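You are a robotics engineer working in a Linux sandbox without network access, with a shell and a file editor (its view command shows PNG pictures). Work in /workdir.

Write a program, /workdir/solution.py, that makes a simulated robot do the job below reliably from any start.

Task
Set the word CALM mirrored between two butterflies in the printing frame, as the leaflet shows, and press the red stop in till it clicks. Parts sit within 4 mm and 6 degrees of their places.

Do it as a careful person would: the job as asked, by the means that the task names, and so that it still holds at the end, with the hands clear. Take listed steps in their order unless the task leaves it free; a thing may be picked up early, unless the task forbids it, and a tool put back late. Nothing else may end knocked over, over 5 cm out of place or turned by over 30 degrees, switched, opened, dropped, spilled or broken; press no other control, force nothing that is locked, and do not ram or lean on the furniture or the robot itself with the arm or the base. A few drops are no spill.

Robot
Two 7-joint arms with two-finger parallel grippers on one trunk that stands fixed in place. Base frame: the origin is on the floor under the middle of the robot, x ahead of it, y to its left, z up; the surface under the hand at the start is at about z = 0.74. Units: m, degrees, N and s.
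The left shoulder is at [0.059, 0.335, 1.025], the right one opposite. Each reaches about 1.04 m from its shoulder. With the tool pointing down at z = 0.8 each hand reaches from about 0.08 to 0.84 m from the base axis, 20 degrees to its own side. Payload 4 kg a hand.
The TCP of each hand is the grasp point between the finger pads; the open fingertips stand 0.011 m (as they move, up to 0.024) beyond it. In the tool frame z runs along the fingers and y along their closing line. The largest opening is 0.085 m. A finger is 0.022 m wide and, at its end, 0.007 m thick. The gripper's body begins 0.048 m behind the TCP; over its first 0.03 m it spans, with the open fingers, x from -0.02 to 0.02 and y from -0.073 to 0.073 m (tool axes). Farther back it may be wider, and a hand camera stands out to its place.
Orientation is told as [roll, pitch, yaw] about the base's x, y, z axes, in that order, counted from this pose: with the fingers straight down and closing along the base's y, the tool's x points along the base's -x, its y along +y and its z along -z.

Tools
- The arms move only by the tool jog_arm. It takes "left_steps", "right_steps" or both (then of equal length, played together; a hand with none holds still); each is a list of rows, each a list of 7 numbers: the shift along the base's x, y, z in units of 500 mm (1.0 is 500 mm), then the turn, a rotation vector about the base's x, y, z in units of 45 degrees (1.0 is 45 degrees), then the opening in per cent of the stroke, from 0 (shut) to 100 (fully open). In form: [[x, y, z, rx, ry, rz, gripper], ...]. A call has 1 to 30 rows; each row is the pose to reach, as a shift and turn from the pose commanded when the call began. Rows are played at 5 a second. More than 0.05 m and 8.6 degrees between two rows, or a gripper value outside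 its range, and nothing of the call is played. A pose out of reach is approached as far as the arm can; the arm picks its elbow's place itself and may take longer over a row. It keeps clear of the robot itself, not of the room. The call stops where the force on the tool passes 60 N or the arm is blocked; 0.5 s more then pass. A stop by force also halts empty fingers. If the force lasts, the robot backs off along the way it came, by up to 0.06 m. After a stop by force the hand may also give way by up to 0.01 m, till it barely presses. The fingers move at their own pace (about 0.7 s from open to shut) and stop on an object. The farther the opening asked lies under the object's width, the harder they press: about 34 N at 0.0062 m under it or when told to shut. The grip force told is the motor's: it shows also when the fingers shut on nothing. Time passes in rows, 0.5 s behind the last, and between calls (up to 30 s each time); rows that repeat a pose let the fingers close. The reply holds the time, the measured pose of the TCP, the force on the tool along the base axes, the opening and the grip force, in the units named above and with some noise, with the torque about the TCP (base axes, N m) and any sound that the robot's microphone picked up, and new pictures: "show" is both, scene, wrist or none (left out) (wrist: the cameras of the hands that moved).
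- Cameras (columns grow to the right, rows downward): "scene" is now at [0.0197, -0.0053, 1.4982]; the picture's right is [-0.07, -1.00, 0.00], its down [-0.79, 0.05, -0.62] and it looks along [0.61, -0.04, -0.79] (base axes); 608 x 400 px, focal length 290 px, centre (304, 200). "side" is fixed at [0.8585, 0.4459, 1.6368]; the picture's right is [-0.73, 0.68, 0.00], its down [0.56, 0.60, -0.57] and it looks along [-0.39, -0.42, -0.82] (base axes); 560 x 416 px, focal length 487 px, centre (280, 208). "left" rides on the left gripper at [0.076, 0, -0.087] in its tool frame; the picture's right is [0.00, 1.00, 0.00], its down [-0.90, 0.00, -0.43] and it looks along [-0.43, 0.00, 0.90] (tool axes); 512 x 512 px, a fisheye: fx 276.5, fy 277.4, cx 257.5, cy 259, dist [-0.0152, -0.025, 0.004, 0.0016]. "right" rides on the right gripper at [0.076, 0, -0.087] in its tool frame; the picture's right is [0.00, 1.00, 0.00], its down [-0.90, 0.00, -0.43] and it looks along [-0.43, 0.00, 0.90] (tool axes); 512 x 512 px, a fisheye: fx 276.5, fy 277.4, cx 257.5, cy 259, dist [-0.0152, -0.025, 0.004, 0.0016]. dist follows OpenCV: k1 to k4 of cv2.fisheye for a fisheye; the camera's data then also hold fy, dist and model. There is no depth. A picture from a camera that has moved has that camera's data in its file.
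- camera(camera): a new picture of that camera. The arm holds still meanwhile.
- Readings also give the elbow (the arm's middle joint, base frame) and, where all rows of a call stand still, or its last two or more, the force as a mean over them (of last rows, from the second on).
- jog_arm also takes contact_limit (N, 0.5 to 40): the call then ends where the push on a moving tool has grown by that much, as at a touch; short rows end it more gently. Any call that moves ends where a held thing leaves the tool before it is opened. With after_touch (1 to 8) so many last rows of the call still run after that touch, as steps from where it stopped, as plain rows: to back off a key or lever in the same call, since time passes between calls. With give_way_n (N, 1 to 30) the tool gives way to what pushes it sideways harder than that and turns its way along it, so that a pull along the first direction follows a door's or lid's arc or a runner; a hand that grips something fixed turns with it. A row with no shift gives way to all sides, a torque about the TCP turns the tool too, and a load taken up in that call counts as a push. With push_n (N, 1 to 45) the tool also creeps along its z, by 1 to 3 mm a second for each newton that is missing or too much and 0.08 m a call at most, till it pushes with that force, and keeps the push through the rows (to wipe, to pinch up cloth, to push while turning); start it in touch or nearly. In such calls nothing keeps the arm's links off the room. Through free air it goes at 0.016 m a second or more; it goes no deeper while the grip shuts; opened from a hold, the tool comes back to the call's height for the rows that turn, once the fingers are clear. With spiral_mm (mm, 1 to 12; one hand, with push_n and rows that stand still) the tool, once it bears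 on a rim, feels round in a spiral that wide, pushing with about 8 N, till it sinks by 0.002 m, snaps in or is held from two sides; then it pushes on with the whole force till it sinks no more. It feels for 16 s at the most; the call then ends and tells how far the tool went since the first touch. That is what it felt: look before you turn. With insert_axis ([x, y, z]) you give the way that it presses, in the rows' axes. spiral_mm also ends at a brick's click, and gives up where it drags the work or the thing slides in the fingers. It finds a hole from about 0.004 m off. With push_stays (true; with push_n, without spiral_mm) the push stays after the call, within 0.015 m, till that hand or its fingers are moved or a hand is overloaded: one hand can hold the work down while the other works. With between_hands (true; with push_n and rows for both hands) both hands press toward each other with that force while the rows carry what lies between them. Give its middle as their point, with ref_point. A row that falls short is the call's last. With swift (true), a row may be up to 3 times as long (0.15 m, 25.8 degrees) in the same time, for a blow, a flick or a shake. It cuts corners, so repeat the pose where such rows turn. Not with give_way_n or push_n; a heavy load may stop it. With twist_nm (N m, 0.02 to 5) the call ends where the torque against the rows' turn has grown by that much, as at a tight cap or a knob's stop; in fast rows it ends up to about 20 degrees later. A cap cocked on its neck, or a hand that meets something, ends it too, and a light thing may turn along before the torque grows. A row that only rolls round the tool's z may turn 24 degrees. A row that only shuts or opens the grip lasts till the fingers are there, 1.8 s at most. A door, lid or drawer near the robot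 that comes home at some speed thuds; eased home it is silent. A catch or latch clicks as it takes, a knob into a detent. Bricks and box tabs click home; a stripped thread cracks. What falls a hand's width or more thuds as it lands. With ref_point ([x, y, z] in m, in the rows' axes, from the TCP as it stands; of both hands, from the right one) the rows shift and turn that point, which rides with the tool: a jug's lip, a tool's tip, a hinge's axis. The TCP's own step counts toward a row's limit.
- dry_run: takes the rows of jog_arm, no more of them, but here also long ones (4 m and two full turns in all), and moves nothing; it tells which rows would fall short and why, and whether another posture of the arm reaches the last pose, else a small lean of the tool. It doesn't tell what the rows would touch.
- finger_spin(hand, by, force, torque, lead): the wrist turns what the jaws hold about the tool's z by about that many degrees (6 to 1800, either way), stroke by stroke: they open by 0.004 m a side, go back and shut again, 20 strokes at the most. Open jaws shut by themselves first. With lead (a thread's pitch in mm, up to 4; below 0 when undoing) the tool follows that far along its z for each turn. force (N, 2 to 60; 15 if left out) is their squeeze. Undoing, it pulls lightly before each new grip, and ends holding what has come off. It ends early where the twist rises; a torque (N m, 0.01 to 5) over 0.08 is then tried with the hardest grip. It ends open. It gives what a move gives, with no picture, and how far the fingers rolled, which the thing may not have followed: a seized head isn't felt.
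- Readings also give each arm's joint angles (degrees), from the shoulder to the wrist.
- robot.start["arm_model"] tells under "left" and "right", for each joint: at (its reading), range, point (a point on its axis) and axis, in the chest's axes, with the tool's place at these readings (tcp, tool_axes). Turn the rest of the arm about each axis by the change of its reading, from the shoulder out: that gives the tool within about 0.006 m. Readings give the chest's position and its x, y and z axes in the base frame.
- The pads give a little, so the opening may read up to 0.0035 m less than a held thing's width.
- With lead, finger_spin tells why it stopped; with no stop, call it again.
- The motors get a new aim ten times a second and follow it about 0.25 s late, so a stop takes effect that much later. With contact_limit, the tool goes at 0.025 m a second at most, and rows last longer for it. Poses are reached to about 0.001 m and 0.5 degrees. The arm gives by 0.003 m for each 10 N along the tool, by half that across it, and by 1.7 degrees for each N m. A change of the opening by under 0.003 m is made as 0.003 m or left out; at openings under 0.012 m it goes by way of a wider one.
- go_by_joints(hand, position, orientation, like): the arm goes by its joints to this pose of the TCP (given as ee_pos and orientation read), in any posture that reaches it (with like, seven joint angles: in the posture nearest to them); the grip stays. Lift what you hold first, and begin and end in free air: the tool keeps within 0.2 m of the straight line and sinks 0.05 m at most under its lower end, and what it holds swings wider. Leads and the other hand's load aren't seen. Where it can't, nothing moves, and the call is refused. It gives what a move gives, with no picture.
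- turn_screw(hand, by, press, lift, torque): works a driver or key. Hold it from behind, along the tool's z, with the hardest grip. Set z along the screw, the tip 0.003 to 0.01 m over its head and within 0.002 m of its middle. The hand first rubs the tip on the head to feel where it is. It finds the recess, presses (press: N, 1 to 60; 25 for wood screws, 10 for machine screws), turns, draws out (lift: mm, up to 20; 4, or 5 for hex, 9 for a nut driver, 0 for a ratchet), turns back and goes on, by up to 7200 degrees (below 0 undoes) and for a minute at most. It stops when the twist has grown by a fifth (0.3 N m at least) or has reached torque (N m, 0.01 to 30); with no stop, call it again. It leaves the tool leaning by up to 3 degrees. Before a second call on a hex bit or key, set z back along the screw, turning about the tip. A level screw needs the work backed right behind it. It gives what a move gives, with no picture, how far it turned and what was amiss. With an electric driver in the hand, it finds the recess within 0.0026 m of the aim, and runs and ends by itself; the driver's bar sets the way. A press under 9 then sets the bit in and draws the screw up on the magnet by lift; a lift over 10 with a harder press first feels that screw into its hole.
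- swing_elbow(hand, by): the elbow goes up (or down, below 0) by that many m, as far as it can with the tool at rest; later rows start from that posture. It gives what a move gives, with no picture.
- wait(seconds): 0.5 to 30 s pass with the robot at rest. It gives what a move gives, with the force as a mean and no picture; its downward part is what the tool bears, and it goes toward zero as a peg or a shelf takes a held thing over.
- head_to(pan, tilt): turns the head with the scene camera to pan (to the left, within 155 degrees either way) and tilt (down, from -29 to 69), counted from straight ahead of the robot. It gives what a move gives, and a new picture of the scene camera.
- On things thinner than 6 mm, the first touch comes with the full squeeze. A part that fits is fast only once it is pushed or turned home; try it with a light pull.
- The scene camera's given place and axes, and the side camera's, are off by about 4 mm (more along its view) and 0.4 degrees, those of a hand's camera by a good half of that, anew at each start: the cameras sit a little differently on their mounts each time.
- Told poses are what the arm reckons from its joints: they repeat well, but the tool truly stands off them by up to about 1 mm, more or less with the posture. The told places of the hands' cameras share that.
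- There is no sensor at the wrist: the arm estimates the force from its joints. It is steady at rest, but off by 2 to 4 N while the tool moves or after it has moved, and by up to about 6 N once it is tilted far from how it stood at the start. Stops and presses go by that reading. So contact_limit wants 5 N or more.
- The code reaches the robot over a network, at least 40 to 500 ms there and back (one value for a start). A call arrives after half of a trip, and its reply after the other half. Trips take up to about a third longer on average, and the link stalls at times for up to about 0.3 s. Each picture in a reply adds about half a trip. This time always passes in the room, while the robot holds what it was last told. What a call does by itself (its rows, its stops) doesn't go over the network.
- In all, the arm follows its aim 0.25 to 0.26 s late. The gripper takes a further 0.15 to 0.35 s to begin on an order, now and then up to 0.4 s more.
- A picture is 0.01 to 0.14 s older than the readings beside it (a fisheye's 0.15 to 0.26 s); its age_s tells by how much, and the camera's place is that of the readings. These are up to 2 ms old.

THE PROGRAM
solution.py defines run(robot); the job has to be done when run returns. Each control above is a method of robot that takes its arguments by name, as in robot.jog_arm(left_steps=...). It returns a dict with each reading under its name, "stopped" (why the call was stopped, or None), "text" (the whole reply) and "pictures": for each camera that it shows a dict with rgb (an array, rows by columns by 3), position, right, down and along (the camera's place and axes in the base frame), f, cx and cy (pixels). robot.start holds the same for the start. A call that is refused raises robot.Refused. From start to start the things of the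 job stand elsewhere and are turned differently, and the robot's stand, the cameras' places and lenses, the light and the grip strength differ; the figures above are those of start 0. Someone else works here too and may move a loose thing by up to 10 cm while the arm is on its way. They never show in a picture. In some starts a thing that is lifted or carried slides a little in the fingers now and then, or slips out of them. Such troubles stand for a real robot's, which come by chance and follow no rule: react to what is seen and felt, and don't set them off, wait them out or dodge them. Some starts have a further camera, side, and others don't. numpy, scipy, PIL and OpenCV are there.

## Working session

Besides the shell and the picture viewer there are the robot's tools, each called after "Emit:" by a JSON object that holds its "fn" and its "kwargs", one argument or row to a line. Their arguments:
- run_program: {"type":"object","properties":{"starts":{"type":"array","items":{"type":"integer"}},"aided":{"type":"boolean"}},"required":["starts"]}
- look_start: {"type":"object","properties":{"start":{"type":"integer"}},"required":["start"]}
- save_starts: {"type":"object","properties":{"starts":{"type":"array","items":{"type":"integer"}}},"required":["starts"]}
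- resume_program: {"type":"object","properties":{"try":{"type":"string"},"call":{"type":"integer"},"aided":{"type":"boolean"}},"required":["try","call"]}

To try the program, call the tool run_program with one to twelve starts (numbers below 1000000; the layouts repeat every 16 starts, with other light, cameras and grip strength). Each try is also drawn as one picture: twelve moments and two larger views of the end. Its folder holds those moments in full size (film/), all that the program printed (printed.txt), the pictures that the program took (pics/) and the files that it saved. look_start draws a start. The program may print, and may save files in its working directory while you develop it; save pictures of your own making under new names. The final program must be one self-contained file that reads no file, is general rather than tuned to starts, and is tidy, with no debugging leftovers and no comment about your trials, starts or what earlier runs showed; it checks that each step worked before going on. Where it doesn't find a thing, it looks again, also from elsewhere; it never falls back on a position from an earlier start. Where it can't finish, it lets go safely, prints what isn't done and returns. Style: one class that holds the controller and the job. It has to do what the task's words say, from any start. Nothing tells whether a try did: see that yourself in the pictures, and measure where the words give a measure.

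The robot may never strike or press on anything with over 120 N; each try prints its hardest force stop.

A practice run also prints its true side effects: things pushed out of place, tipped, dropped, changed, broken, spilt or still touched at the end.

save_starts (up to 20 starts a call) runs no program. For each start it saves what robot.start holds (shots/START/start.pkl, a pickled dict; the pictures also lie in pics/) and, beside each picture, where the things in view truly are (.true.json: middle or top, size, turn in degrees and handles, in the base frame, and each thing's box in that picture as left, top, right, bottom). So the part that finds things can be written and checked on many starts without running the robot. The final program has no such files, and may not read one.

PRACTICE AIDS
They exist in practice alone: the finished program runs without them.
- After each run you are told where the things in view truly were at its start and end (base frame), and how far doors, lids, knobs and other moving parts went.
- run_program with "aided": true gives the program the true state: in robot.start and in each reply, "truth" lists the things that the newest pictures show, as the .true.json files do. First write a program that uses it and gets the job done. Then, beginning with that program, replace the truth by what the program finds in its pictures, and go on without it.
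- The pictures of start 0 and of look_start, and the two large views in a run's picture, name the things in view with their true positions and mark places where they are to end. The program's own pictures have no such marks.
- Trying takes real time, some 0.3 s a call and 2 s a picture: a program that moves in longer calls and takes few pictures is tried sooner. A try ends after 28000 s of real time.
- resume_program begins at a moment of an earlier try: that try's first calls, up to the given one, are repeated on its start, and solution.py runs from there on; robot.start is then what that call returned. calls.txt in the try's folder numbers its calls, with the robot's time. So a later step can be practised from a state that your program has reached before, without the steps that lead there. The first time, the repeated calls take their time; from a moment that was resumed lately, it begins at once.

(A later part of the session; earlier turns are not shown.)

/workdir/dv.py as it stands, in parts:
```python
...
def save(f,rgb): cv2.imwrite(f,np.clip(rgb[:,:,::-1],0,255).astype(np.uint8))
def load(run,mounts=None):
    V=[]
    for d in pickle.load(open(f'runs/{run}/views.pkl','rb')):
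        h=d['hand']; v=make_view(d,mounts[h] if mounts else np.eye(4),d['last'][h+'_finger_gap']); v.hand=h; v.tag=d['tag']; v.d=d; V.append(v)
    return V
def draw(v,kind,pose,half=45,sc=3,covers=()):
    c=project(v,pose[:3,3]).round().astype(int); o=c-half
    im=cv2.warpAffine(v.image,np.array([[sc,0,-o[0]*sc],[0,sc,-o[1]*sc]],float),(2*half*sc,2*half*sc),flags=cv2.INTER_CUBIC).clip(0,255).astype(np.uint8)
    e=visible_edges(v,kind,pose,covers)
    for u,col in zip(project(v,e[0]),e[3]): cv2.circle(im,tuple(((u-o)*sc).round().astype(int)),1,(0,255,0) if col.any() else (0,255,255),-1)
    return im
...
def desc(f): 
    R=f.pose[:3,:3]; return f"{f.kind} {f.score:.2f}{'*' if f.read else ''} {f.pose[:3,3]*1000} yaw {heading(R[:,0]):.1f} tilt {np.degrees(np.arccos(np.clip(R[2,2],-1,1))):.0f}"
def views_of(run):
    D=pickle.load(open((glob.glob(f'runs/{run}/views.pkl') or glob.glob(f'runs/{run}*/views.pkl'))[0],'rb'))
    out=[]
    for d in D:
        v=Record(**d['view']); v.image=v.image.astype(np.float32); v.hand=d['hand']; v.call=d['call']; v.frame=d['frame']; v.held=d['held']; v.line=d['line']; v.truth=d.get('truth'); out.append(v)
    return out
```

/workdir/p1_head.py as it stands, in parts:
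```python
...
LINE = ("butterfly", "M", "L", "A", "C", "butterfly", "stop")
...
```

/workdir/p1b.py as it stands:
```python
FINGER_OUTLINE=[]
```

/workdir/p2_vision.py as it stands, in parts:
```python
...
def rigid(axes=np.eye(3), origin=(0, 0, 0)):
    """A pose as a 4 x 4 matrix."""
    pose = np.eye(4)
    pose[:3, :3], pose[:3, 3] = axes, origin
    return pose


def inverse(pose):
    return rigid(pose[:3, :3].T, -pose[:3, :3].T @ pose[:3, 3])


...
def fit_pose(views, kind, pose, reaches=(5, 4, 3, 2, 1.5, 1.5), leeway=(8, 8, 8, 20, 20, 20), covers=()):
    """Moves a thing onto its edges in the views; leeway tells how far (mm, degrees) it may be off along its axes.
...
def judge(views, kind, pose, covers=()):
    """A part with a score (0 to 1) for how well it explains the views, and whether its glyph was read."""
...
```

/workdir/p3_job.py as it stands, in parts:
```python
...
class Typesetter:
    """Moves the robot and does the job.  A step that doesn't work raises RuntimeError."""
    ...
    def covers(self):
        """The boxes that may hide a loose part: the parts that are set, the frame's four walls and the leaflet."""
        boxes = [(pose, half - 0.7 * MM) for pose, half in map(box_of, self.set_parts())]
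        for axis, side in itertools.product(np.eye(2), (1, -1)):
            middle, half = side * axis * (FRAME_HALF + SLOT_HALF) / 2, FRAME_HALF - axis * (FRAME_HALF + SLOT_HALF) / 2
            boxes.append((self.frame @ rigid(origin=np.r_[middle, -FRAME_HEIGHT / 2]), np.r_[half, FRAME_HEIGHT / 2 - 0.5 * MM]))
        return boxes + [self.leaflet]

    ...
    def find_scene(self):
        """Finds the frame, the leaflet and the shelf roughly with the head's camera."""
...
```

View /workdir/runs/031_start191/film.png

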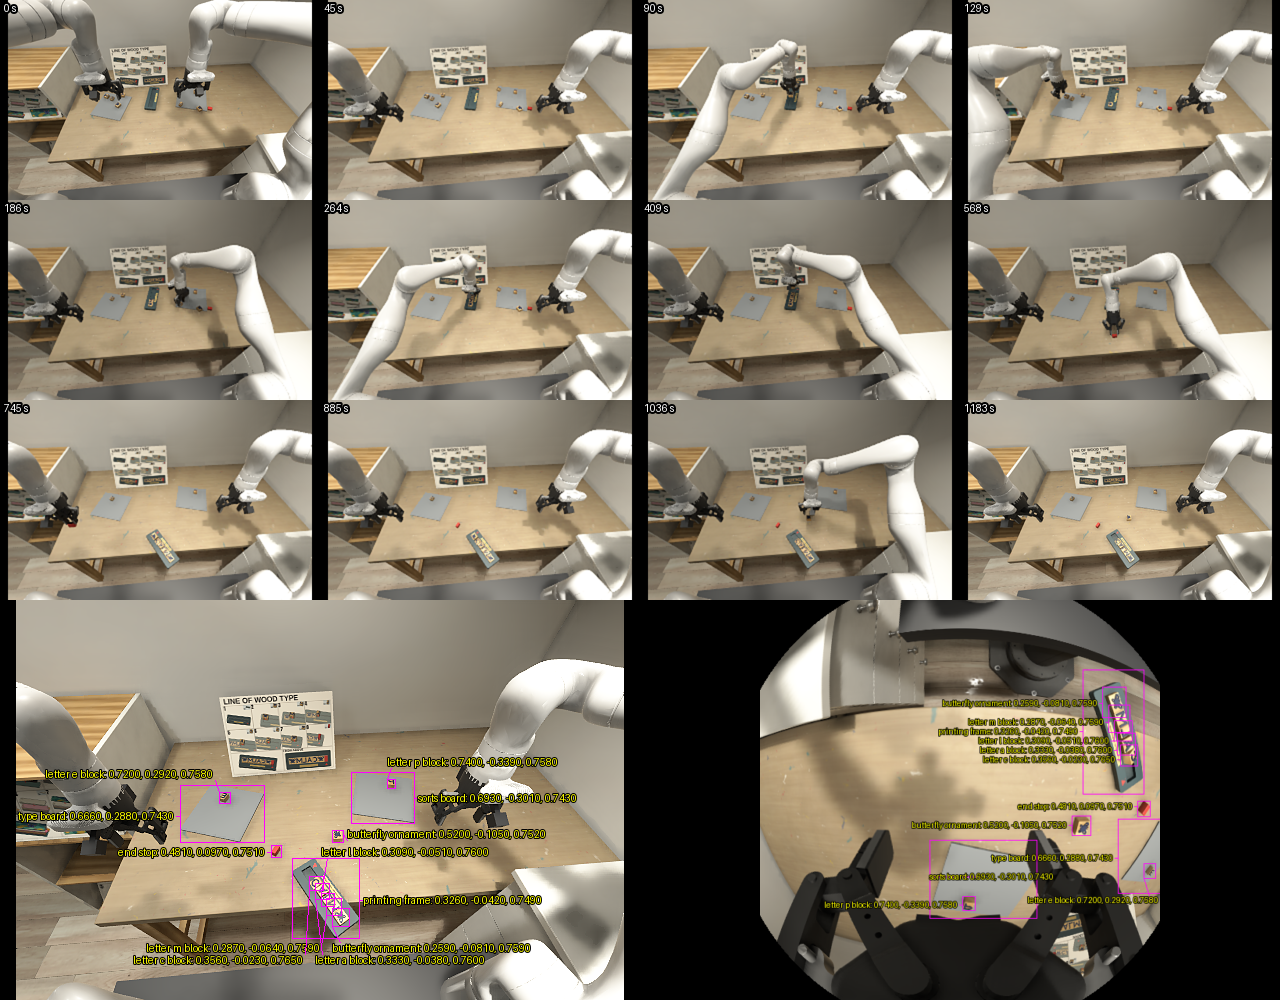

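```bash
cd /workdir; sed -n '467,600p' runs/031_start191/log.txt | cut -c1-200 | grep -v "joints"
```

```text
[290 571s] ===== stop 570.900
[291 576s]    . r 20  [410.2  -4.7 830.9] [ -8.6   6.9 -51.6] F [ 0.   1.7 -1.7] gap 84.8 q [ 13  52 -47  87  30  64  64] E [ 0.38 -0.27  1.29]  
[292 579s]    . r 14  [399.9  -4.6 832.4] [-0.1  0.  23.4] F [ 3.   0.  -0.5] gap 84.8 q [  9  53 -61  97  52  63 116] E [ 0.39 -0.29  1.28]  
[293 579s] snap 70
[294 583s]    . r 16  [400.1  -5.1 831.9] [ -0.1  -0.2 -66.5] F [ 1.   0.6 -0.6] gap 84.8 q [ 19  44 -40  98  35  52  40] E [ 0.33 -0.24  1.33]  
[295 583s] snap 71
[295 583s]   found ['stop 0.74* [398.75  -4.08 752.29] yaw 0.4 tilt 2']
[295 583s] inspected stop 0.74* [398.75  -4.08 752.29] yaw 0.4 tilt 0 None
[296 583s] dry right every row is in reach
[296 583s] plan right True 2.459 0.048 grip [0. 1. 0.] [ 0.5   0.   -0.87] [-0.73  0.   24.37] [ 0.79 -0.02  0.76] [-0.  0.  1.]
[297 589s]    . r 20  [430.2 -54.  828.7] [  -0.1  -29.8 -179.5] F [-0.9  2.4 -2.6] gap 48.0 q [ 20  54 -16  72  -3  81 -31] E [ 0.38 -0.22  1.27]  
[298 590s]    . r 2  [430.1 -54.  828.8] [  -0.1  -29.8 -179.5] F [-0.9  2.4 -2.5] gap 48.0 q [ 20  54 -16  72  -3  81 -31] E [ 0.38 -0.22  1.27]  
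[299 590s] snap 72
[300 592s]    . r 6  [421.6  -4.6 815.4] [  -0.1  -29.8 -179.5] F [-0.8  0.7 -0.8] gap 48.0 q [ 24  58 -17  67  -3  81 -35] E [ 0.39 -0.19  1.25]  
[301 592s] snap 73
[301 592s] last look stop 0.82* [398.34  -4.21 751.38] yaw -179.9 tilt 0 [-0.41 -0.13 -0.91]
[302 595s]    . r 7 {'contact_limit': 7} [405.2  -4.1 786.2] [  -0.1  -29.9 -180. ] F [ 0.   1.5 -2.1] gap 48.0 q [ 25  59 -17  72  -3  75 -35] E [ 0.39 -0.19  1.25]  
[303 597s]    . r 5 {'contact_limit': 7} [398.9  -4.6 775.7] [  -0.1  -29.9 -180. ] F [-0.7  1.1 -1.2] gap 48.0 q [ 25  59 -17  73  -3  73 -35] E [ 0.39 -0.18  1.24]  
[304 598s]    . r 2  [398.9  -4.7 775.6] [  -0.1  -29.9 -180. ] F [-0.7  1.1 -1.2] gap 30.0 q [ 25  59 -17  74  -3  73 -35] E [ 0.39 -0.18  1.24]  
[304 598s] gripped [ 0.03  0.   -0.19] 30.000
[305 600s]    . r 6  [399.2  -4.6 816.2] [ -0.1 -29.8 180. ] F [-0.4  1.2 -3.3] gap 30.0 q [ 25  55 -17  73  -4  77 -36] E [ 0.38 -0.19  1.27]  
[306 605s]    . r 20  [623.5  -9.1 845.8] [  6.9  -6.9 -70.6] F [ 1.5 -0.5 -1. ] gap 30.0 q [ 20  56 -31  61  38  67  56] E [ 0.39 -0.21  1.26]  
[307 608s]    . r 13  [741.6 -12.2 855.9] [  0.  -30.  -12.3] F [ 3.7 -0.6 -0.4] gap 30.0 q [ 21  60 -30  58  60  57 104] E [ 0.4  -0.2   1.24]  
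[308 608s] snap 74
[308 608s] frame [708.02  -4.52 760.28] -12.061 0.928
[309 610s]    . r 6  [790.  -22.6 817.7] [  0.  -30.  -12.3] F [ 2.8 -1.  -0.8] gap 30.0 q [ 21  68 -30  47  59  57 111] E [ 0.43 -0.2   1.19]  
[310 610s] snap 75
[310 610s] held True 0.692 [ 0.33 -0.05  0.53] [ 0.  0. -0.]
[310 610s] held False 0.732 [ 0.66 -0.02 -0.17] [ 0.   2.4 -0. ]
[310 610s] frame [708.15  -4.39 760.37] -11.972 0.875
[311 612s]    . r 2  [793.6 -22.8 814.7] [  0.  -30.1 -12.3] F [ 2.3 -0.4  0.3] gap 30.0 q [ 21  69 -30  46  59  57 111] E [ 0.43 -0.2   1.18]  
[312 614s]    . r 5 {'contact_limit': 7} [793.  -22.6 801.8] [  0.  -30.  -12.3] F [ 3.  -1.3  0.3] gap 30.0 q [ 21  70 -30  46  60  56 110] E [ 0.43 -0.2   1.18]  
[312 614s] above [ 3.37 -0.27 15.08] lowest 0
[313 615s]    . r 5 {'contact_limit': 7} [790.2 -21.5 798.6] [  0.  -30.  -12.3] F [ 3.4 -1.   0.2] gap 30.0 q [ 21  69 -29  47  60  55 110] E [ 0.43 -0.2   1.18]  
[313 615s] entry [ 0.4   0.22 11.88]
[314 618s]    . r 10 {'contact_limit': 8} [790.5 -21.9 789.1] [  0.  -30.  -12.3] F [ 3.1 -0.9  1.7] gap 30.0 q [ 21  70 -29  47  60  54 109] E [ 0.43 -0.2   1.17]  
[314 618s] lowered [ 0.78 -0.11  2.38]
[315 619s]    . r 2  [791.3 -21.7 789.2] [  0.  -30.  -12.3] F [ 3.3 -0.8  0.5] gap 30.0 q [ 21  70 -29  47  60  54 109] E [ 0.43 -0.19  1.17]  
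[316 620s]    . r 4 {'contact_limit': 5} [791.5 -21.8 786. ] [  0.  -30.1 -12.3] F [ 2.2 -0.4  2.7] gap 30.0 q [ 21  70 -29  47  60  54 109] E [ 0.43 -0.19  1.17]  
[316 620s] seated [ 1.78  0.2  -0.72]
[317 622s]    . r 2  [791.6 -21.9 784.9] [  0.  -30.  -12.3] F [ 3.4 -0.5  1.2] gap 42.0 q [ 21  70 -29  47  60  54 109] E [ 0.43 -0.19  1.17]  
[318 624s]    . r 5  [781.7 -20.1 817.9] [  0.  -30.1 -12.3] F [ 4.  -0.7 -0.5] gap 42.0 q [ 20  67 -31  49  61  56 109] E [ 0.42 -0.2   1.19]  
[319 625s]    . r 5  [781.2 -19.5 837.4] [  0.  -30.1 -12.3] F [ 3.4 -0.7 -1.1] gap 85.2 q [ 20  66 -31  48  60  58 110] E [ 0.42 -0.2   1.2 ]  
[320 625s] snap 76
[320 625s] frame [708.2   -4.35 760.35] -12.019 0.925
[320 625s] sits 6 stop 0.72* [791.06 -21.56 762.08] yaw -12.1 tilt 0 [0.62 0.43 0.24] [-0.04 -0.04 -0.04]
[321 631s]    . r 20  [786.  -18.7 839. ] [   9.5   21.8 -153. ] F [ 2.9 -0.9 -0.4] gap 0.0 q [ 21  64 -18  44  31  54 -15] E [ 0.41 -0.2   1.21]  
[322 636s]    . r 20  [790.  -18.1 823.5] [-16.7 -11.4  79.5] F [ 2.2 -0.8 -0.3] gap 0.0 q [  22   66   -2   39    2   55 -126] E [ 0.42 -0.19  1.2 ]  
[323 638s]    . r 5 {'contact_limit': 7} [790.3 -17.9 807.1] [-16.7 -11.4  79.5] F [ 2.5 -0.9  1. ] gap 0.0 q [  22   67   -2   40    2   53 -126] E [ 0.42 -0.19  1.19]  
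[324 641s]    . r 14 {'contact_limit': 5} [790.1 -17.6 798.6] [-17.  -11.4  79.5] F [ 2.  -1.3  5.4] gap 0.0 q [  23   67   -2   41    2   51 -126] E [ 0.42 -0.19  1.19]  
[325 643s]    . r 6 {'push_n': 10, 'insert_axis': [-0.26418756402462834, -0.11302096422272034, -0.9578262852203334]} [790.  -17.6 798.5] [-17.2 -11.6  79.6] F [ 1.3 -1.4  9.9] gap 0.0 q [  23   67   -
[325 643s] press 10 [ 0.03  0.12 -0.73] False
[326 645s]    . r 6 {'push_n': 16, 'insert_axis': [-0.26418756402462834, -0.11302096422272034, -0.9578262852203334]} [789.8 -17.6 798.4] [-17.7 -11.8  79.7] F [ 1.7 -1.3 16.4] gap 0.0 q [  23   67   -
[326 645s] press 16 [-0.17  0.12 -0.83] False
[327 647s]    . r 6 {'push_n': 21, 'insert_axis': [-0.26418756402462834, -0.11302096422272034, -0.9578262852203334]} [789.7 -17.7 798.3] [-18.  -11.9  79.7] F [-0.1 -1.7 21.7] gap 0.0 q [  23   66   -
[327 647s] press 21 [-0.27  0.02 -0.93] False
[328 649s]    . r 6 {'push_n': 26, 'insert_axis': [-0.26418756402462834, -0.11302096422272034, -0.9578262852203334]} [789.6 -17.7 798.3] [-18.4 -12.   79.8] F [ 0.1 -2.5 27.2] gap 0.0 q [  23   66   -
[328 649s] press 26 [-0.37  0.02 -0.93] False
[329 651s]    . r 9  [800.3 -13.6 832. ] [-16.7 -11.4  79.5] F [ 2.2 -0.2 -0.6] gap 0.0 q [  23   68   -1   33    1   59 -126] E [ 0.42 -0.18  1.18]  
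[330 653s]    . r 5  [786.9 -16.8 824.6] [-16.7 -11.4  79.5] F [ 3.5 -1.  -0.2] gap 0.0 q [  23   65   -1   40    1   54 -126] E [ 0.41 -0.19  1.2 ]  
[331 654s]    . r 5 {'contact_limit': 7} [787.  -16.7 806. ] [-16.7 -11.4  79.5] F [3.1 0.2 0.6] gap 0.0 q [  23   66   -1   41    1   52 -126] E [ 0.42 -0.18  1.19]  
[332 658s]    . r 13 {'contact_limit': 5} [787.1 -16.9 798.7] [-16.7 -11.3  79.5] F [ 2.3 -0.2  0.9] gap 0.0 q [  23   67   -1   41    1   52 -126] E [ 0.42 -0.18  1.19] stopped in row 13 (right hand)
[333 660s]    . r 6 {'push_n': 10, 'insert_axis': [-0.26394287057600735, -0.11359123386598544, -0.9578262852203339]} [787.  -17.  798.6] [-17.2 -11.7  79.6] F [2.6 0.5 8.6] gap 0.0 q [  23   66   -1  
[333 660s] press 10 [-0.04  0.11 -0.63] False
[334 662s]    . r 6 {'push_n': 16, 'insert_axis': [-0.26394287057600735, -0.11359123386598544, -0.9578262852203339]} [786.7 -17.  798.4] [-17.7 -11.9  79.7] F [ 2.1  0.2 15.5] gap 0.0 q [  23   66    
[334 662s] press 16 [-0.34  0.11 -0.83] False
[335 664s]    . r 6 {'push_n': 21, 'insert_axis': [-0.26394287057600735, -0.11359123386598544, -0.9578262852203339]} [786.6 -17.  798.3] [-18.1 -12.   79.8] F [ 2.1 -0.8 20.5] gap 0.0 q [  23   66    
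[335 664s] press 21 [-0.44  0.11 -0.93] False
[336 666s]    . r 6 {'push_n': 26, 'insert_axis': [-0.26394287057600735, -0.11359123386598544, -0.9578262852203339]} [786.4 -17.1 798.2] [-18.5 -12.2  79.8] F [ 0.5 -1.2 26.2] gap 0.0 q [  23   66    
[336 666s] press 26 [-0.64  0.01 -1.03] False
[337 668s]    . r 9  [796.4 -13.2 831.3] [-16.7 -11.4  79.5] F [ 2.8 -0.4 -0.8] gap 0.0 q [  23   67    0   35    0   58 -126] E [ 0.42 -0.18  1.19]  
[338 670s]    . r 5  [792.5 -19.1 823.5] [-16.6 -11.3  79.9] F [ 3.2 -0.2  0.7] gap 0.0 q [  23   66    0   38    0   56 -124] E [ 0.42 -0.19  1.19]  
[339 671s]    . r 5 {'contact_limit': 7} [793.1 -17.9 807.4] [-16.6 -11.3  80. ] F [ 2.6 -0.5  0.8] gap 0.0 q [  23   68    0   38    0   54 -124] E [ 0.42 -0.18  1.19]  
[340 675s]    . r 15 {'contact_limit': 5} [793.3 -18.  798.8] [-16.6 -11.3  80. ] F [ 2.9 -0.7  0.5] gap 0.0 q [  23   68    0   39    0   53 -124] E [ 0.42 -0.18  1.18] stopped in row 15 (right hand)
[341 677s]    . r 6 {'push_n': 10, 'insert_axis': [-0.264429546660331, -0.11245364463685903, -0.9578262852203332]} [792.4 -18.3 798.7] [-17.1 -11.6  80.1] F [ 2.2 -1.7  8.9] gap 0.0 q [  23   68    0 
[341 677s] press 10 [-0.5   0.02 -0.53] False
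[342 679s]    . r 6 {'push_n': 16, 'insert_axis': [-0.264429546660331, -0.11245364463685903, -0.9578262852203332]} [792.2 -18.3 798.5] [-17.6 -11.8  80.1] F [ 1.  -2.4 16. ] gap 0.0 q [  23   67    0 
[342 679s] press 16 [-0.7   0.02 -0.73] False
[343 681s]    . r 6 {'push_n': 21, 'insert_axis': [-0.264429546660331, -0.11245364463685903, -0.9578262852203332]} [792.  -18.4 798.4] [-18.1 -12.   80.2] F [ 2.2 -2.  21.1] gap 0.0 q [  23   67    0 
[343 681s] press 21 [-0.9  -0.08 -0.83] False
[344 683s]    . r 6 {'push_n': 26, 'insert_axis': [-0.264429546660331, -0.11245364463685903, -0.9578262852203332]} [792.  -18.4 798.3] [-18.5 -12.2  80.3] F [ 2.5 -1.7 26.1] gap 0.0 q [  23   66    0 
[344 683s] press 26 [-0.9  -0.08 -0.93] False
[345 685s]    . r 9  [801.6 -14.9 829.6] [-16.5 -11.3  79.9] F [ 2.1  0.2 -1.2] gap 0.0 q [  23   68    1   32   -1   59 -124] E [ 0.42 -0.18  1.18]  
[345 685s] TROUBLE the stop doesn't click this way up
[346 687s]    . r 2  [801.7 -14.8 831.2] [-16.6 -11.3  80. ] F [ 1.9  0.  -1.2] gap 12.0 q [  23   68    1   32   -1   59 -124] E [ 0.42 -0.18  1.18]  
[347 689s]    . r 5  [795.9 -17.7 864.6] [-16.6 -11.3  79.9] F [ 2.6  0.1 -1.1] gap 12.0 q [  23   65    1   33   -1   62 -124] E [ 0.41 -0.19  1.2 ]  
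[347 689s] ===== stop 688.600
[348 694s]    . r 20  [780.6 -25.1 849.4] [   8.6   18.1 -130.2] F [ 2.1 -1.3 -0.6] gap 85.2 q [ 16  64 -24  42  25  57  16] E [ 0.43 -0.23  1.21]  
[349 699s]    . r 20  [766.9 -32.2 837.4] [  7.2 -18.5   1.5] F [ 2.5  0.6 -0.7] gap 84.8 q [  9  67 -45  48  49  58 139] E [ 0.44 -0.28  1.19]  
[350 699s] snap 77
[351 703s]    . r 16  [766.4 -32.4 837.9] [ 18.8   6.9 -86.1] F [ 3.  -0.4  0.3] gap 85.2 q [ 13  63 -29  49  32  54  55] E [ 0.43 -0.25  1.22]  
[352 703s] snap 78
[352 703s]   found ['stop 0.79* [791.15 -22.48 762.8 ] yaw -16.2 tilt 8']
[352 703s]   found ['L 0.41 [771.16 -69.72 752.51] yaw 44.2 tilt 88', 'E 0.33 [768.15 -70.25 754.88] yaw -44.2 tilt 92']
[352 703s] inspected stop 0.79* [791.15 -22.48 762.8 ] yaw -16.2 tilt 8 (array([-0.01,  0.  , -0.02]), array([0.04, 0.04, 0.01]), np.float64(78.6900863647461))
[353 712s]    . r 18  [ 379.6 -359.3 1001. ] [-0.1  0.1  0. ] F [ 0.9  1.1 -2.1] gap 84.8 q [-68  23 -83 108  24  70 157] E [ 0.11 -0.48  1.42]  
[355 714s] dry left left hand would fall short: row 4 (row 4: joint 7 at its end (1 is at the shoulder); short by 0.081 m and 65.0 degrees; another posture of the arm reaches the last pose)
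[356 714s] dry left every row is in reach
[356 714s] plan left False 24.851 0.038 grip [-0. -1. -0.] [0.26 0.   0.97] [  3.05   0.   -27.24] [ 0.4  -0.    0.75] [ 0.  0. -1.]
[357 719s]    . l 19  [761.9 -55.3 852.2] [ -6.8 -19.  -14.5] F [ 1.6 -1.1 -1.4] gap 38.0 q [ 16  74 -58  32  58  68 152] E [0.45 0.22 1.15]  
[358 719s] snap 79
[359 722s]    . l 6  [780.5 -10.9 832.2] [ -6.8 -19.  -14.5] F [ 1.8 -0.5  0.4] gap 38.0 q [ 12  75 -58  35  57  66 154] E [0.46 0.26 1.14]  
[360 722s] snap 80
[360 722s] last look stop 0.70* [790.54 -23.27 761.68] yaw -13.5 tilt 180 [-0.61 -0.78 -1.12]
[361 724s]    . l 8 {'contact_limit': 7} [789.9 -22.6 800.9] [ -0.2 -15.2 -13.3] F [ 0.  -1.9  0. ] gap 38.0 q [ 27  84 -54   2  58  80 165] E [0.44 0.15 1.07]  
[362 726s]    . l 5 {'contact_limit': 7} [791.6 -23.3 788.4] [ -0.3 -15.3 -13.3] F [ 1.3 -0.5 -0.1] gap 38.0 q [ 27  86 -56   2  60  79 165] E [0.44 0.15 1.06]  
[363 728s]    . l 2  [791.6 -23.2 788.3] [ -0.3 -15.3 -13.3] F [ 1.3 -0.5 -0.2] gap 30.0 q [ 27  86 -56   2  60  79 165] E [0.44 0.15 1.06]  
[363 728s] gripped [-2.    0.   -0.11] 30.000
[364 729s]    . l 6  [791.7 -23.2 788.3] [ -0.3 -15.3 -13.3] F [ 1.3 -0.5 -0.2] gap 30.0 q [ 27  86 -56   2  60  79 165] E [0.44 0.15 1.06]  
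[365 733s]    . l 14  [402.8  -2.3 787.9] [ -0.7 -15.8  30.3] F [ 6.8  0.6 16.4] gap 30.0 q [ 33  46 -32 103  55  50  51] E [0.32 0.17 1.32]  
[366 735s]    . l 5  [398.   -1.4 807.6] [  0.6 -14.9  29.9] F [2.8 1.  0.6] gap 30.0 q [ 32  45 -35 101  51  53  55] E [0.31 0.18 1.33]  
[367 737s]    . l 9  [397.1  -3.7 940.6] [  0.4 -14.6  29.8] F [ 1.6 -1.  -2.1] gap 30.0 q [ 27  34 -42  92  40  69  68] E [0.27 0.23 1.38]  
[369 744s] TROUBLE the left hand didn't get where it was sent
[370 747s]    . l 7  [ 379.6  359.9 1030.1] [-0.3  0.   0.1] F [ 1.4 -1.2 -1.6] gap 30.0 q [-70  31 -95 105  31  80 148] E [0.12 0.53 1.39]  
[371 752s]    . l 15  [401.4  -4.1 818. ] [  0.2 -14.8  29.9] F [0.1 0.3 2.2] gap 30.0 q [ 28  46 -41 100  54  57  54] E [0.33 0.19 1.32]  
[372 752s] snap 81
[372 752s] held True 0.713 [-0.01 -0.01 -0.05] [ 0.  0. -0.]
[372 752s] held False 0.728 [-0.24 -0.02  0.35] [ 0.    1.25 -0.  ]
[373 753s]    . l 6 {'contact_limit': 7} [401.8  -4.4 817.8] [  0.3 -14.8  30. ] F [ 0.3 -0.8  2.5] gap 30.0 q [ 28  46 -41 100  54  57  54] E [0.33 0.19 1.32] stopped in row 3 (left hand): the force 
[373 753s] TROUBLE something is in the way of the stop
[374 756s]    . l 7  [401.   -4.1 847.5] [  0.2 -14.8  29.9] F [ 1.7  0.4 -1. ] gap 30.0 q [ 27  43 -43  99  51  60  56] E [0.32 0.21 1.34]  
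[375 759s]    . l 9  [479.4  97.2 817.3] [  0.1 -15.2  59.9] F [ 0.6 -1.   0.7] gap 30.0 q [ 18  46 -34  96  47  58  46] E [0.35 0.25 1.32]  
[376 759s] snap 82
[376 759s] held True 0.802 [ 0.36 -0.03  1.61] [ 0. -0. -0.]
[376 759s] held False 0.814 [ 0.01 -0.04  2.2 ] [ 0.    0.09 -0.  ]
[377 762s]    . l 6 {'contact_limit': 7} [479.6  97.5 791.5] [  0.1 -15.2  59.9] F [ 1.4  0.1 -0.6] gap 30.0 q [ 19  48 -32  97  49  55  44] E [0.36 0.24 1.31]  
[378 765s]    . l 19 {'contact_limit': 5} [480.   97.1 780. ] [  0.  -15.2  59.9] F [ 1.  -1.3  0.6] gap 30.0 q [ 19  49 -32  97  50  54  43] E [0.36 0.23 1.3 ] stopped in row 15 (left hand): the forc
[378 765s] put down [-0.51  0.49  0.29]
[379 767s]    . l 2  [480.   97.1 780. ] [  0.  -15.2  59.9] F [ 1.2 -1.3  0.2] gap 42.0 q [ 19  49 -32  97  50  54  43] E [0.36 0.23 1.3 ]  
[380 769s]    . l 5  [477.6  92.5 814.2] [  0.  -15.2  59.9] F [-0.2  0.1 -1.5] gap 42.0 q [ 19  46 -33  96  47  58  45] E [0.35 0.24 1.32]  
[381 772s]    . l 15  [691.4   4.  868. ] [-3.3 -9.2 -6.9] F [ 1.5 -0.9 -0.7] gap 85.2 q [ 12  65 -52  46  50  74 140] E [0.43 0.26 1.21]  
[382 772s] snap 83
```

```bash
cd /workdir; cat p4_dev.py; sed -n '360,367p' runs/031_start191/calls.txt; ls runs/031_start191 | head; grep -h -o "stopped in row.*\|short.*" runs/0[23]*/log.txt | sed 's/[0-9.]\+/N/g' | cut -c1-150 | sort | uniq -c | sort -rn | head -30
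```

```text
import pickle, time as _time, traceback
np.set_printoptions(precision=2, suppress=True, linewidth=220)
_LOG, _VIEWS, _NOW, _TRUTH = [], [], [0.0, 0], [None]
def note(*a):
    _LOG.append(f"[{_NOW[1]} {_NOW[0]:.0f}s] " + " ".join(f"{x:.3f}" if isinstance(x, float) else str(x) for x in a))
def describe(f):
    R = f.pose[:3, :3]
    return f"{f.kind} {f.score:.2f}{'*' if f.read else ''} {f.pose[:3, 3] * 1000} yaw {heading(R[:, 0]):.1f} tilt {tilt(f.pose):.0f}"
def keep(view, job):
    _VIEWS.append(dict(view=view, call=_NOW[1], hand=job.hand, frame=job.frame, held=job.held and dict(vars(job.held)), line=len(job.line), truth=_TRUTH[0]))
    note("snap", len(_VIEWS) - 1)
class _Spy:
    def __init__(self, robot):
        self._r = robot; self.start = robot.start; self.Refused = robot.Refused
    def __getattr__(self, name):
        f = getattr(self._r, name)
        def call(**kw):
            r = f(**kw); _NOW[1] += 1; _NOW[0] = r.get("time", _NOW[0])
            _TRUTH[0] = r.get("truth")
            if r.get("heard"): note("HEARD", r["heard"])
            if name == "go_by_joints": note("   joints", kw["hand"], np.round(r[kw["hand"] + "_joint angles"]), r["stopped"])
            if name == "jog_arm":
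                h = "left" if "left_steps" in kw else "right"
                extra = [l for l in r["text"].split("\n") if not l.startswith(("left", "right", "time", "chest", "head"))]
                note("   .", h[0], len(kw[h + "_steps"]), {k: v for k, v in kw.items() if "steps" not in k} or "", np.array(r[h + "_ee_pos"]) * 1000, np.array(r[h + "_orientation"]),
                     "F", np.array(r[h + "_ft_force"]), "gap %.1f" % (r[h + "_finger_gap"] * 1000), "q", np.round(r[h + "_joint angles"]).astype(int), "E", np.array(r[h + "_elbow"]), r["stopped"] or "", " | ".join(extra)[:400])
            return r
        return call
_run = run
def run(robot):
    t0 = _time.process_time()
    try:
        _run(_Spy(robot))
    except Exception:
        note(traceback.format_exc()); print(traceback.format_exc()[-600:])
    print("time", _NOW, "cpu", round(_time.process_time() - t0))
    open("log.txt", "w").write("\n".join(_LOG))
    for d in _VIEWS:
        v = dict(vars(d["view"])); v.pop("open", None); v["image"] = v["image"].astype(np.uint8); d["view"] = v
    pickle.dump(_VIEWS, open("views.pkl", "wb"))
360 721.6 s camera
361 724.2 s jog_arm
362 726.5 s jog_arm
363 728.1 s jog_arm
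364 729.0 s jog_arm
365 733.3 s jog_arm
366 734.9 s jog_arm
367 737.4 s jog_arm
calls.txt
film
film.png
log.txt
pics
printed.txt
solution.py
views.pkl
    357 stopped in row N (right hand): the force on the tool changed by as much as was asked; the commanded pose now lies on the row's line, as far along as t
    106 stopped in row N (left hand): the force on the tool changed by as much as was asked; the commanded pose now lies on the row's line, as far along as th
     84 short: row N (row N: joint N at its end (N is at the shoulder); short by N m and N degrees; another posture of the arm reaches the last pose)
     50 short: row N, N (row N: joint N at its end (N is at the shoulder); short by N m and N degrees; another posture of the arm reaches the last pose)
     44 stopped in row N (right hand): the held thing left the tool; the commanded pose is now the measured one stopped in row N (right hand): the held thing 
     26 short: row N, N, N, N (row N: joint N, N at its end (N is at the shoulder); short by N m and N degrees; another posture of the arm reaches the last po
     21 short: row N, N, N (row N: joint N at its end (N is at the shoulder); short by N m and N degrees; another posture of the arm reaches the last pose)
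     14 short: row N, N, N, N (row N: joint N at its end (N is at the shoulder); short by N m and N degrees; another posture of the arm reaches the last pose)
     13 stopped in row N (left hand): the held thing left the tool; the commanded pose is now the measured one stopped in row N (left hand): the held thing le
     10 short: row N, N (row N: joint N, N at its end (N is at the shoulder); short by N m and N degrees; another posture of the arm reaches the last pose)
      8 short: row N (row N: the arm would meet the other arm; short by N m and N degrees; another posture of the arm reaches the last pose)
      8 short: row N (row N: joint N, N at its end (N is at the shoulder); short by N m and N degrees; another posture of the arm reaches the last pose)
      7 short: row N, N, N, N, N (row N: joint N at its end (N is at the shoulder); short by N m and N degrees; another posture of the arm reaches the last po
      4 stopped in row N (left hand): the arm was blocked; the commanded pose is now the measured one the left wrist leant on something, up to N N | stops so 
      2 stopped in row N (right hand): the arm was blocked (hand on something outside); the commanded pose is now the measured one stops so far: N | stopped i
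      2 stopped in row N (left hand): the arm was blocked; the commanded pose is now the measured one the left wrist leant on something, up to N N | hardest p
      2 stopped in row N (left hand): the arm was blocked (forearm on something outside); the commanded pose is now the measured one the left forearm leant on
      1 stopped in row N (right hand): the arm was blocked (upper arm on something outside); the commanded pose is now the measured one the right upper arm le
      1 short: row N, N, N (row N: joint N, N at its end (N is at the shoulder); short by N m and N degrees; another posture of the arm reaches the last pose)
      1 short: row N, N (row N: the arm would meet the other arm; short by N m and N degrees; another posture of the arm reaches the last pose)
```

```bash
cd /workdir; grep "^\[36[45] " runs/031_start191/log.txt | cut -c1-600; echo; grep -h "   \. " runs/0[23]*/log.txt | grep -i "short\|reach" | cut -c1-500 | head -20; echo; grep -l "leant\|blocked" runs/0*/log.txt; grep -h "leant\|blocked" runs/0[23]*/log.txt | cut -c1-420
```

```text
[364 729s]    . l 6  [791.7 -23.2 788.3] [ -0.3 -15.3 -13.3] F [ 1.3 -0.5 -0.2] gap 30.0 q [ 27  86 -56   2  60  79 165] E [0.44 0.15 1.06]  
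[365 733s]    . l 14  [402.8  -2.3 787.9] [ -0.7 -15.8  30.3] F [ 6.8  0.6 16.4] gap 30.0 q [ 33  46 -32 103  55  50  51] E [0.32 0.17 1.32]  


runs/020_start8/log.txt
runs/021_start23/log.txt
runs/025_start111/log.txt
[126 271s]    . l 6  [632.2 437.6 820.6] [ 0.4 37.2 99.2] F [-1.5  0.6  0.5] gap 48.3 q [65 10 67 97] stopped in row 5 (left hand): the arm was blocked; the commanded pose is now the measured one the left wrist leant on something, up to 26 N | stops so far: 1 | stopped in row 5 (left hand): the arm was blocked; the commanded pose is now the measured one
[136 289s]    . l 6  [629.3 437.8 826.6] [ 0.2 37.7 99.2] F [-1.7 -0.5  0.3] gap 48.3 q [65 11 67 96] stopped in row 5 (left hand): the arm was blocked; the commanded pose is now the measured one the left wrist leant on something, up to 19 N | stops so far: 2 | stopped in row 5 (left hand): the arm was blocked; the commanded pose is now the measured one
[144 305s]    . l 11  [581.6 440.  822.6] [-0.2 37.4 98.4] F [-2.9 -1.   0.5] gap 48.3 q [76 14 62 96]  the left wrist leant on something, up to 4 N | stops so far: 2
[146 307s]    . l 6  [634.2 434.9 813.6] [-0.1 37.5 98.2] F [-1.1  0.1  0.2] gap 48.3 q [64 14 67 96] stopped in row 6 (left hand): the arm was blocked; the commanded pose is now the measured one the left wrist leant on something, up to 27 N | stops so far: 3 | stopped in row 6 (left hand): the arm was blocked; the commanded pose is now the measured one
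[148 310s]    . l 5  [631.4 447.4 844.5] [ 0.  37.5 98.2] F [-2.4 -0.4  1.2] gap 60.5 q [62 13 71 96]  the left wrist leant on something, up to 12 N | stops so far: 3
[156 324s]    . l 6  [631.5 436.5 818.9] [ 0.6 37.1 98.9] F [-1.5 -0.4  0.8] gap 48.3 q [64 15 68 94] stopped in row 5 (left hand): the arm was blocked; the commanded pose is now the measured one the left wrist leant on something, up to 27 N | stops so far: 4 | stopped in row 5 (left hand): the arm was blocked; the commanded pose is now the measured one
[166 342s]    . l 6  [632.3 434.6 811.9] [ 0.1 37.7 98.8] F [-2.1  0.7 -1.4] gap 48.3 q [65 17 67 94]  the left wrist leant on something, up to 29 N | stops so far: 4
[168 344s]    . l 7 {'contact_limit': 7} [636.5 420.6 790.2] [-1.8 36.9 98.1] F [-1.8 -1.4 -0.4] gap 48.3 q [68 18 61 93]  the left forearm leant on something, up to 14 N | stops so far: 4
[169 347s]    . l 6 {'contact_limit': 7} [644.3 422.2 787.7] [-3.6 36.1 97.9] F [-3.  -0.4 -0.7] gap 48.3 q [69 19 59 92] stopped in row 6 (left hand): the arm was blocked (forearm on something outside); the commanded pose is now the measured one the left forearm leant on something, up to 48 N | hardest press of base, trunk or arm so far: 38 N | stops so far: 5 | stopped in row 6 (left hand): the arm was blocked (for
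[170 348s]    . l 2  [644.3 422.2 787.8] [-3.6 36.1 97.9] F [-3.2 -0.4 -0.7] gap 60.5 q [69 19 59 92]  the left forearm leant on something, up to 5 N | hardest press of base, trunk or arm so far: 38 N | stops so far: 5
[177 362s]    . l 11  [580.6 439.2 823. ] [ 0.3 37.7 99.4] F [-2.6 -1.2  0.8] gap 48.3 q [76 18 63 92]  the left wrist leant on something, up to 6 N | hardest press of base, trunk or arm so far: 38 N | stops so far: 5
[179 364s]    . l 6  [631.8 435.1 822.8] [ 0.4 37.9 98.5] F [-1.4  0.2  0.3] gap 48.3 q [64 19 69 92] stopped in row 5 (left hand): the arm was blocked; the commanded pose is now the measured one the left wrist leant on something, up to 17 N | hardest press of base, trunk or arm so far: 38 N | stops so far: 6 | stopped in row 5 (left hand): the arm was blocked; the commanded pose is now the measured one
[180 365s]    . l 2  [631.4 435.2 822.6] [ 0.4 37.9 98.4] F [-1.9  0.   0.3] gap 60.5 q [64 19 69 92]  the left wrist leant on something, up to 7 N | hardest press of base, trunk or arm so far: 38 N | stops so far: 6
[181 367s]    . l 5  [629.7 449.1 853.4] [ 0.3 37.7 98.6] F [-0.3 -0.3  0. ] gap 60.5 q [62 18 73 92]  the left wrist leant on something, up to 12 N | hardest press of base, trunk or arm so far: 38 N | stops so far: 6
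[189 382s]    . l 6  [633.7 435.2 816. ] [ 0.2 37.4 98.8] F [-2.  -2.5 -0.6] gap 48.3 q [64 21 68 91] stopped in row 6 (left hand): the arm was blocked; the commanded pose is now the measured one the left wrist leant on something, up to 28 N | hardest press of base, trunk or arm so far: 38 N | stops so far: 7 | stopped in row 6 (left hand): the arm was blocked; the commanded pose is now the measured one
[190 383s]    . l 2  [633.9 435.2 815.9] [ 0.1 37.4 98.7] F [-1.7 -0.9  0.1] gap 60.5 q [64 22 68 91]  the left wrist leant on something, up to 6 N | hardest press of base, trunk or arm so far: 38 N | stops so far: 7
[191 385s]    . l 5  [632.2 448.1 846.9] [ 0.1 37.4 98.8] F [-0.9 -0.6 -0.8] gap 60.5 q [62 20 72 91]  the left wrist leant on something, up to 13 N | hardest press of base, trunk or arm so far: 38 N | stops so far: 7
[199 401s]    . l 6  [632.4 434.5 810.4] [ 0.3 37.5 99. ] F [-1.4  0.   0.3] gap 48.3 q [65 24 68 89]  the left wrist leant on something, up to 12 N | hardest press of base, trunk or arm so far: 38 N | stops so far: 7
[201 403s]    . l 7 {'contact_limit': 7} [636.9 422.6 788.9] [-0.8 36.7 99.1] F [-0.2  4.4  4.7] gap 48.3 q [67 25 64 88]  the left forearm leant on something, up to 16 N | hardest press of base, trunk or arm so far: 38 N | stops so far: 7
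[202 405s]    . l 6 {'contact_limit': 7} [641.8 419.7 786.9] [-2.1 36.  98.8] F [-2.1 -0.4 -0.1] gap 48.3 q [69 26 61 87] stopped in row 6 (left hand): the arm was blocked (forearm on something outside); the commanded pose is now the measured one the left forearm leant on something, up to 37 N | hardest press of base, trunk or arm so far: 38 N | stops so far: 8 | stopped in row 6 (left hand): the arm was blocked (for
[226 386s]    . r 20  [ 536.9 -462.4  831.2] [ 47.4 -40.  -35.3] F [-1.4 -1.7 -0.9] gap 48.3 q [126 -67 -36 -59] stopped in row 11 (right hand): the arm was blocked (upper arm on something outside); the commanded pose is now the measured one the right upper arm leant on something, up to 64 N | hardest press of base, trunk or arm so far: 62 N | stops so far: 1 | stopped in row 11 (right hand): the arm was blocked (upp
[278 519s]    . r 6 {'push_n': 30, 'insert_axis': [-0.26421173342559934, -0.11296445130810508, -0.9578262852203332]} [793.1 -17.8 800. ] [-19.3 -12.2  80.2] F [-0.8 -0.1  1.3] gap 0.0 q [  45  -10   47 -120] E [ 0.41 -0.16  1.2 ] stopped in row 6 (right hand): the arm was blocked (hand on something outside); the commanded pose is now the measured one stops so far: 1 | stopped in row 6 (right hand): the arm was blocke
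[343 663s]    . r 6 {'push_n': 30, 'insert_axis': [-0.26403214221652077, -0.1133835755991873, -0.9578262852203329]} [793.5 -15.1 799.9] [-18.8 -12.   80.6] F [ 0.  -0.8  2.7] gap 0.0 q [  44  -10   48 -120] E [ 0.41 -0.16  1.19] stopped in row 6 (right hand): the arm was blocked (hand on something outside); the commanded pose is now the measured one stops so far: 2 | stopped in row 6 (right hand): the arm was blocked
```

```bash
cd /workdir; cat dv.py | head -40; cat > t47.py <<'E'
from dv import *
def note(*a): pass
exec(open('p3_job.py').read())
V=pickle.load(open('runs/031_start191/views.pkl','rb'))
def mk(d):
    v=Record(**d['view']); v.image=v.image.astype(np.float32); return v
print(V[77]['view'].keys())
E
python3 t47.py; grep -n "def make_view" -A22 p2_vision.py; grep -n "def judge" -A22 p2_vision.py
```

```text
import pickle,json,glob,time
exec(open('p1_head.py').read()); 
if 'FINGER_OUTLINE' not in globals(): exec(open('p1b.py').read())
exec(compile(open('p2_vision.py').read(),'p2_vision.py','exec'))
np.set_printoptions(precision=2,suppress=True,linewidth=200)
def truth(s):
    th={}
    for f in glob.glob(f'shots/{s%16}/pics/*.true.json'):
        for t in json.load(open(f))['things']: th[(t['name'],tuple(t['centre']))]=t
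    return list(th.values())
def kind_of(n): return 'butterfly' if n[0]=='b' else 'stop' if n[0]=='e' else n[7].upper() if n.startswith('letter') else n
def save(f,rgb): cv2.imwrite(f,np.clip(rgb[:,:,::-1],0,255).astype(np.uint8))
def load(run,mounts=None):
    V=[]
    for d in pickle.load(open(f'runs/{run}/views.pkl','rb')):
        h=d['hand']; v=make_view(d,mounts[h] if mounts else np.eye(4),d['last'][h+'_finger_gap']); v.hand=h; v.tag=d['tag']; v.d=d; V.append(v)
    return V
def draw(v,kind,pose,half=45,sc=3,covers=()):
    c=project(v,pose[:3,3]).round().astype(int); o=c-half
    im=cv2.warpAffine(v.image,np.array([[sc,0,-o[0]*sc],[0,sc,-o[1]*sc]],float),(2*half*sc,2*half*sc),flags=cv2.INTER_CUBIC).clip(0,255).astype(np.uint8)
    e=visible_edges(v,kind,pose,covers)
    for u,col in zip(project(v,e[0]),e[3]): cv2.circle(im,tuple(((u-o)*sc).round().astype(int)),1,(0,255,0) if col.any() else (0,255,255),-1)
    return im
def loadcal(run):
    D=pickle.load(open(f'runs/{run}/views.pkl','rb'))
    ms={h:fit_mount([make_view(d) for d in D if d['hand']==h and d['last'][h+'_finger_gap']>0.084][:4])[0] for h in {d['hand'] for d in D}}
    return load(run,ms)
def desc(f): 
    R=f.pose[:3,:3]; return f"{f.kind} {f.score:.2f}{'*' if f.read else ''} {f.pose[:3,3]*1000} yaw {heading(R[:,0]):.1f} tilt {np.degrees(np.arccos(np.clip(R[2,2],-1,1))):.0f}"
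def views_of(run):
    D=pickle.load(open((glob.glob(f'runs/{run}/views.pkl') or glob.glob(f'runs/{run}*/views.pkl'))[0],'rb'))
    out=[]
    for d in D:
        v=Record(**d['view']); v.image=v.image.astype(np.float32); v.hand=d['hand']; v.call=d['call']; v.frame=d['frame']; v.held=d['held']; v.line=d['line']; v.truth=d.get('truth'); out.append(v)
    return out
dict_keys(['image', 'pose', 'gap', 'tool', 'dist', 'focal', 'centre'])
63:def make_view(picture, mount=np.eye(4), gap=None):
64-    """A picture with its camera; gap is the opening of the hand that carries it."""
65-    left, _, right = np.linalg.svd(np.array([picture["right"], picture["down"], picture["along"]]).T)
66-    told = rigid(left @ right, picture["position"])
67-    return Record(image=np.asarray(picture["rgb"], np.float32), pose=told @ mount, gap=gap,
68-                  tool=told @ inverse(rigid(CAMERA_AXES, CAMERA_AT)), dist=picture.get("dist"),
69-                  focal=np.array([picture["f"], picture.get("fy", picture["f"])]),
70-                  centre=np.array([picture["cx"], picture["cy"]]))
71-
72-
73-def project(view, points):
74-    local = carry(inverse(view.pose), points)
75-    if view.dist is None:
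76-        return view.centre + view.focal * local[..., :2] / np.maximum(local[..., 2:], 1e-6)
77-    radius = np.hypot(local[..., 0], local[..., 1]) + 1e-12
78-    angle = np.arctan2(radius, local[..., 2])
79-    bent = angle * np.polyval([*view.dist[::-1], 1.0], angle ** 2)
80-    return view.centre + view.focal * local[..., :2] * (bent / radius)[..., None]
81-
82-
83-def sample(image, pixels, mode=cv2.INTER_LINEAR):
84-    """The picture's values at a table of pixels."""
85-    return cv2.remap(image, pixels.astype(np.float32), None, mode, borderMode=cv2.BORDER_REPLICATE)
332:def judge(views, kind, pose, covers=()):
333-    """A part with a score (0 to 1) for how well it explains the views, and whether its glyph was read."""
334-    edges = support(views, kind, pose, covers)
335-    if is_red(views, pose[:3, 3]) == (kind in GLYPHS):
336-        return Record(kind=kind, pose=pose, score=0.0, read=False)
337-    if kind not in GLYPHS:
338-        return Record(kind=kind, pose=pose, score=0.75 * edges.coloured + 0.25 * edges.plain, read=edges.coloured > 0.55)
339-    matches, squarely = np.array([face_match(view, kind, pose) for view in views]).T
340-    weight = squarely ** 2
341-    if not weight.any():
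342-        return Record(kind=kind, pose=pose, score=0.75 * edges.plain, read=False)
343-    glyph = matches @ weight / weight.sum()
344-    share = 0.7 * min(1.0, weight.sum() / 0.3)
345-    score = share * (0.7 * glyph + 0.3 * edges.coloured) + (1 - share) * edges.plain
346-    return Record(kind=kind, pose=pose, score=score, read=glyph > 0.68 and weight.sum() > 0.2)
347-
348-
349-# ---------------------------------------------------------------- searching
350-
351-@lru_cache(None)
352-def resting_poses(kind):
353-    """The ways in which a part can lie: axes, and the height of its middle over the ground."""
354-    faces = [turn(face) for face in FACES[:6 if kind in GLYPHS else 3]]
```

```bash
cd /workdir; cat > t47.py <<'E'
from dv import *
def note(*a): pass
exec(open('p3_job.py').read())
V=views_of('031_start191')
S=pickle.load(open('shots/15/start.pkl','rb'))
job=Typesetter(Record(start=S,head_to=lambda **k:S)); job.find_scene()
job.frame=V[77].frame; job.line=list(LINE[:6])
seat=job.frame@job.seat(); cov=job.covers(); vs=V[77:79]
for turns in ((20,20,20),(0.5,0.5,0.5)):
    f=judge(vs,'stop',fit_pose(vs,'stop',seat@rigid(origin=X*0.0017),leeway=(8,8,8)+turns,covers=cov),cov); print(desc(f), (inverse(seat)@f.pose)[:3,3]*1000)
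    ims=[draw(v,'stop',f.pose,covers=cov,sc=4) for v in vs]; globals().setdefault('rows',[]).append(np.hstack(ims))
save('v/a.png',np.vstack(rows))
E
python3 t47.py
```

```text
stop 0.79* [791.14 -22.48 762.81] yaw -16.2 tilt 8 [ 0.89 -0.47  0.97]
stop 0.75* [790.91 -21.91 762.55] yaw -12.1 tilt 0 [0.55 0.05 0.71]
```

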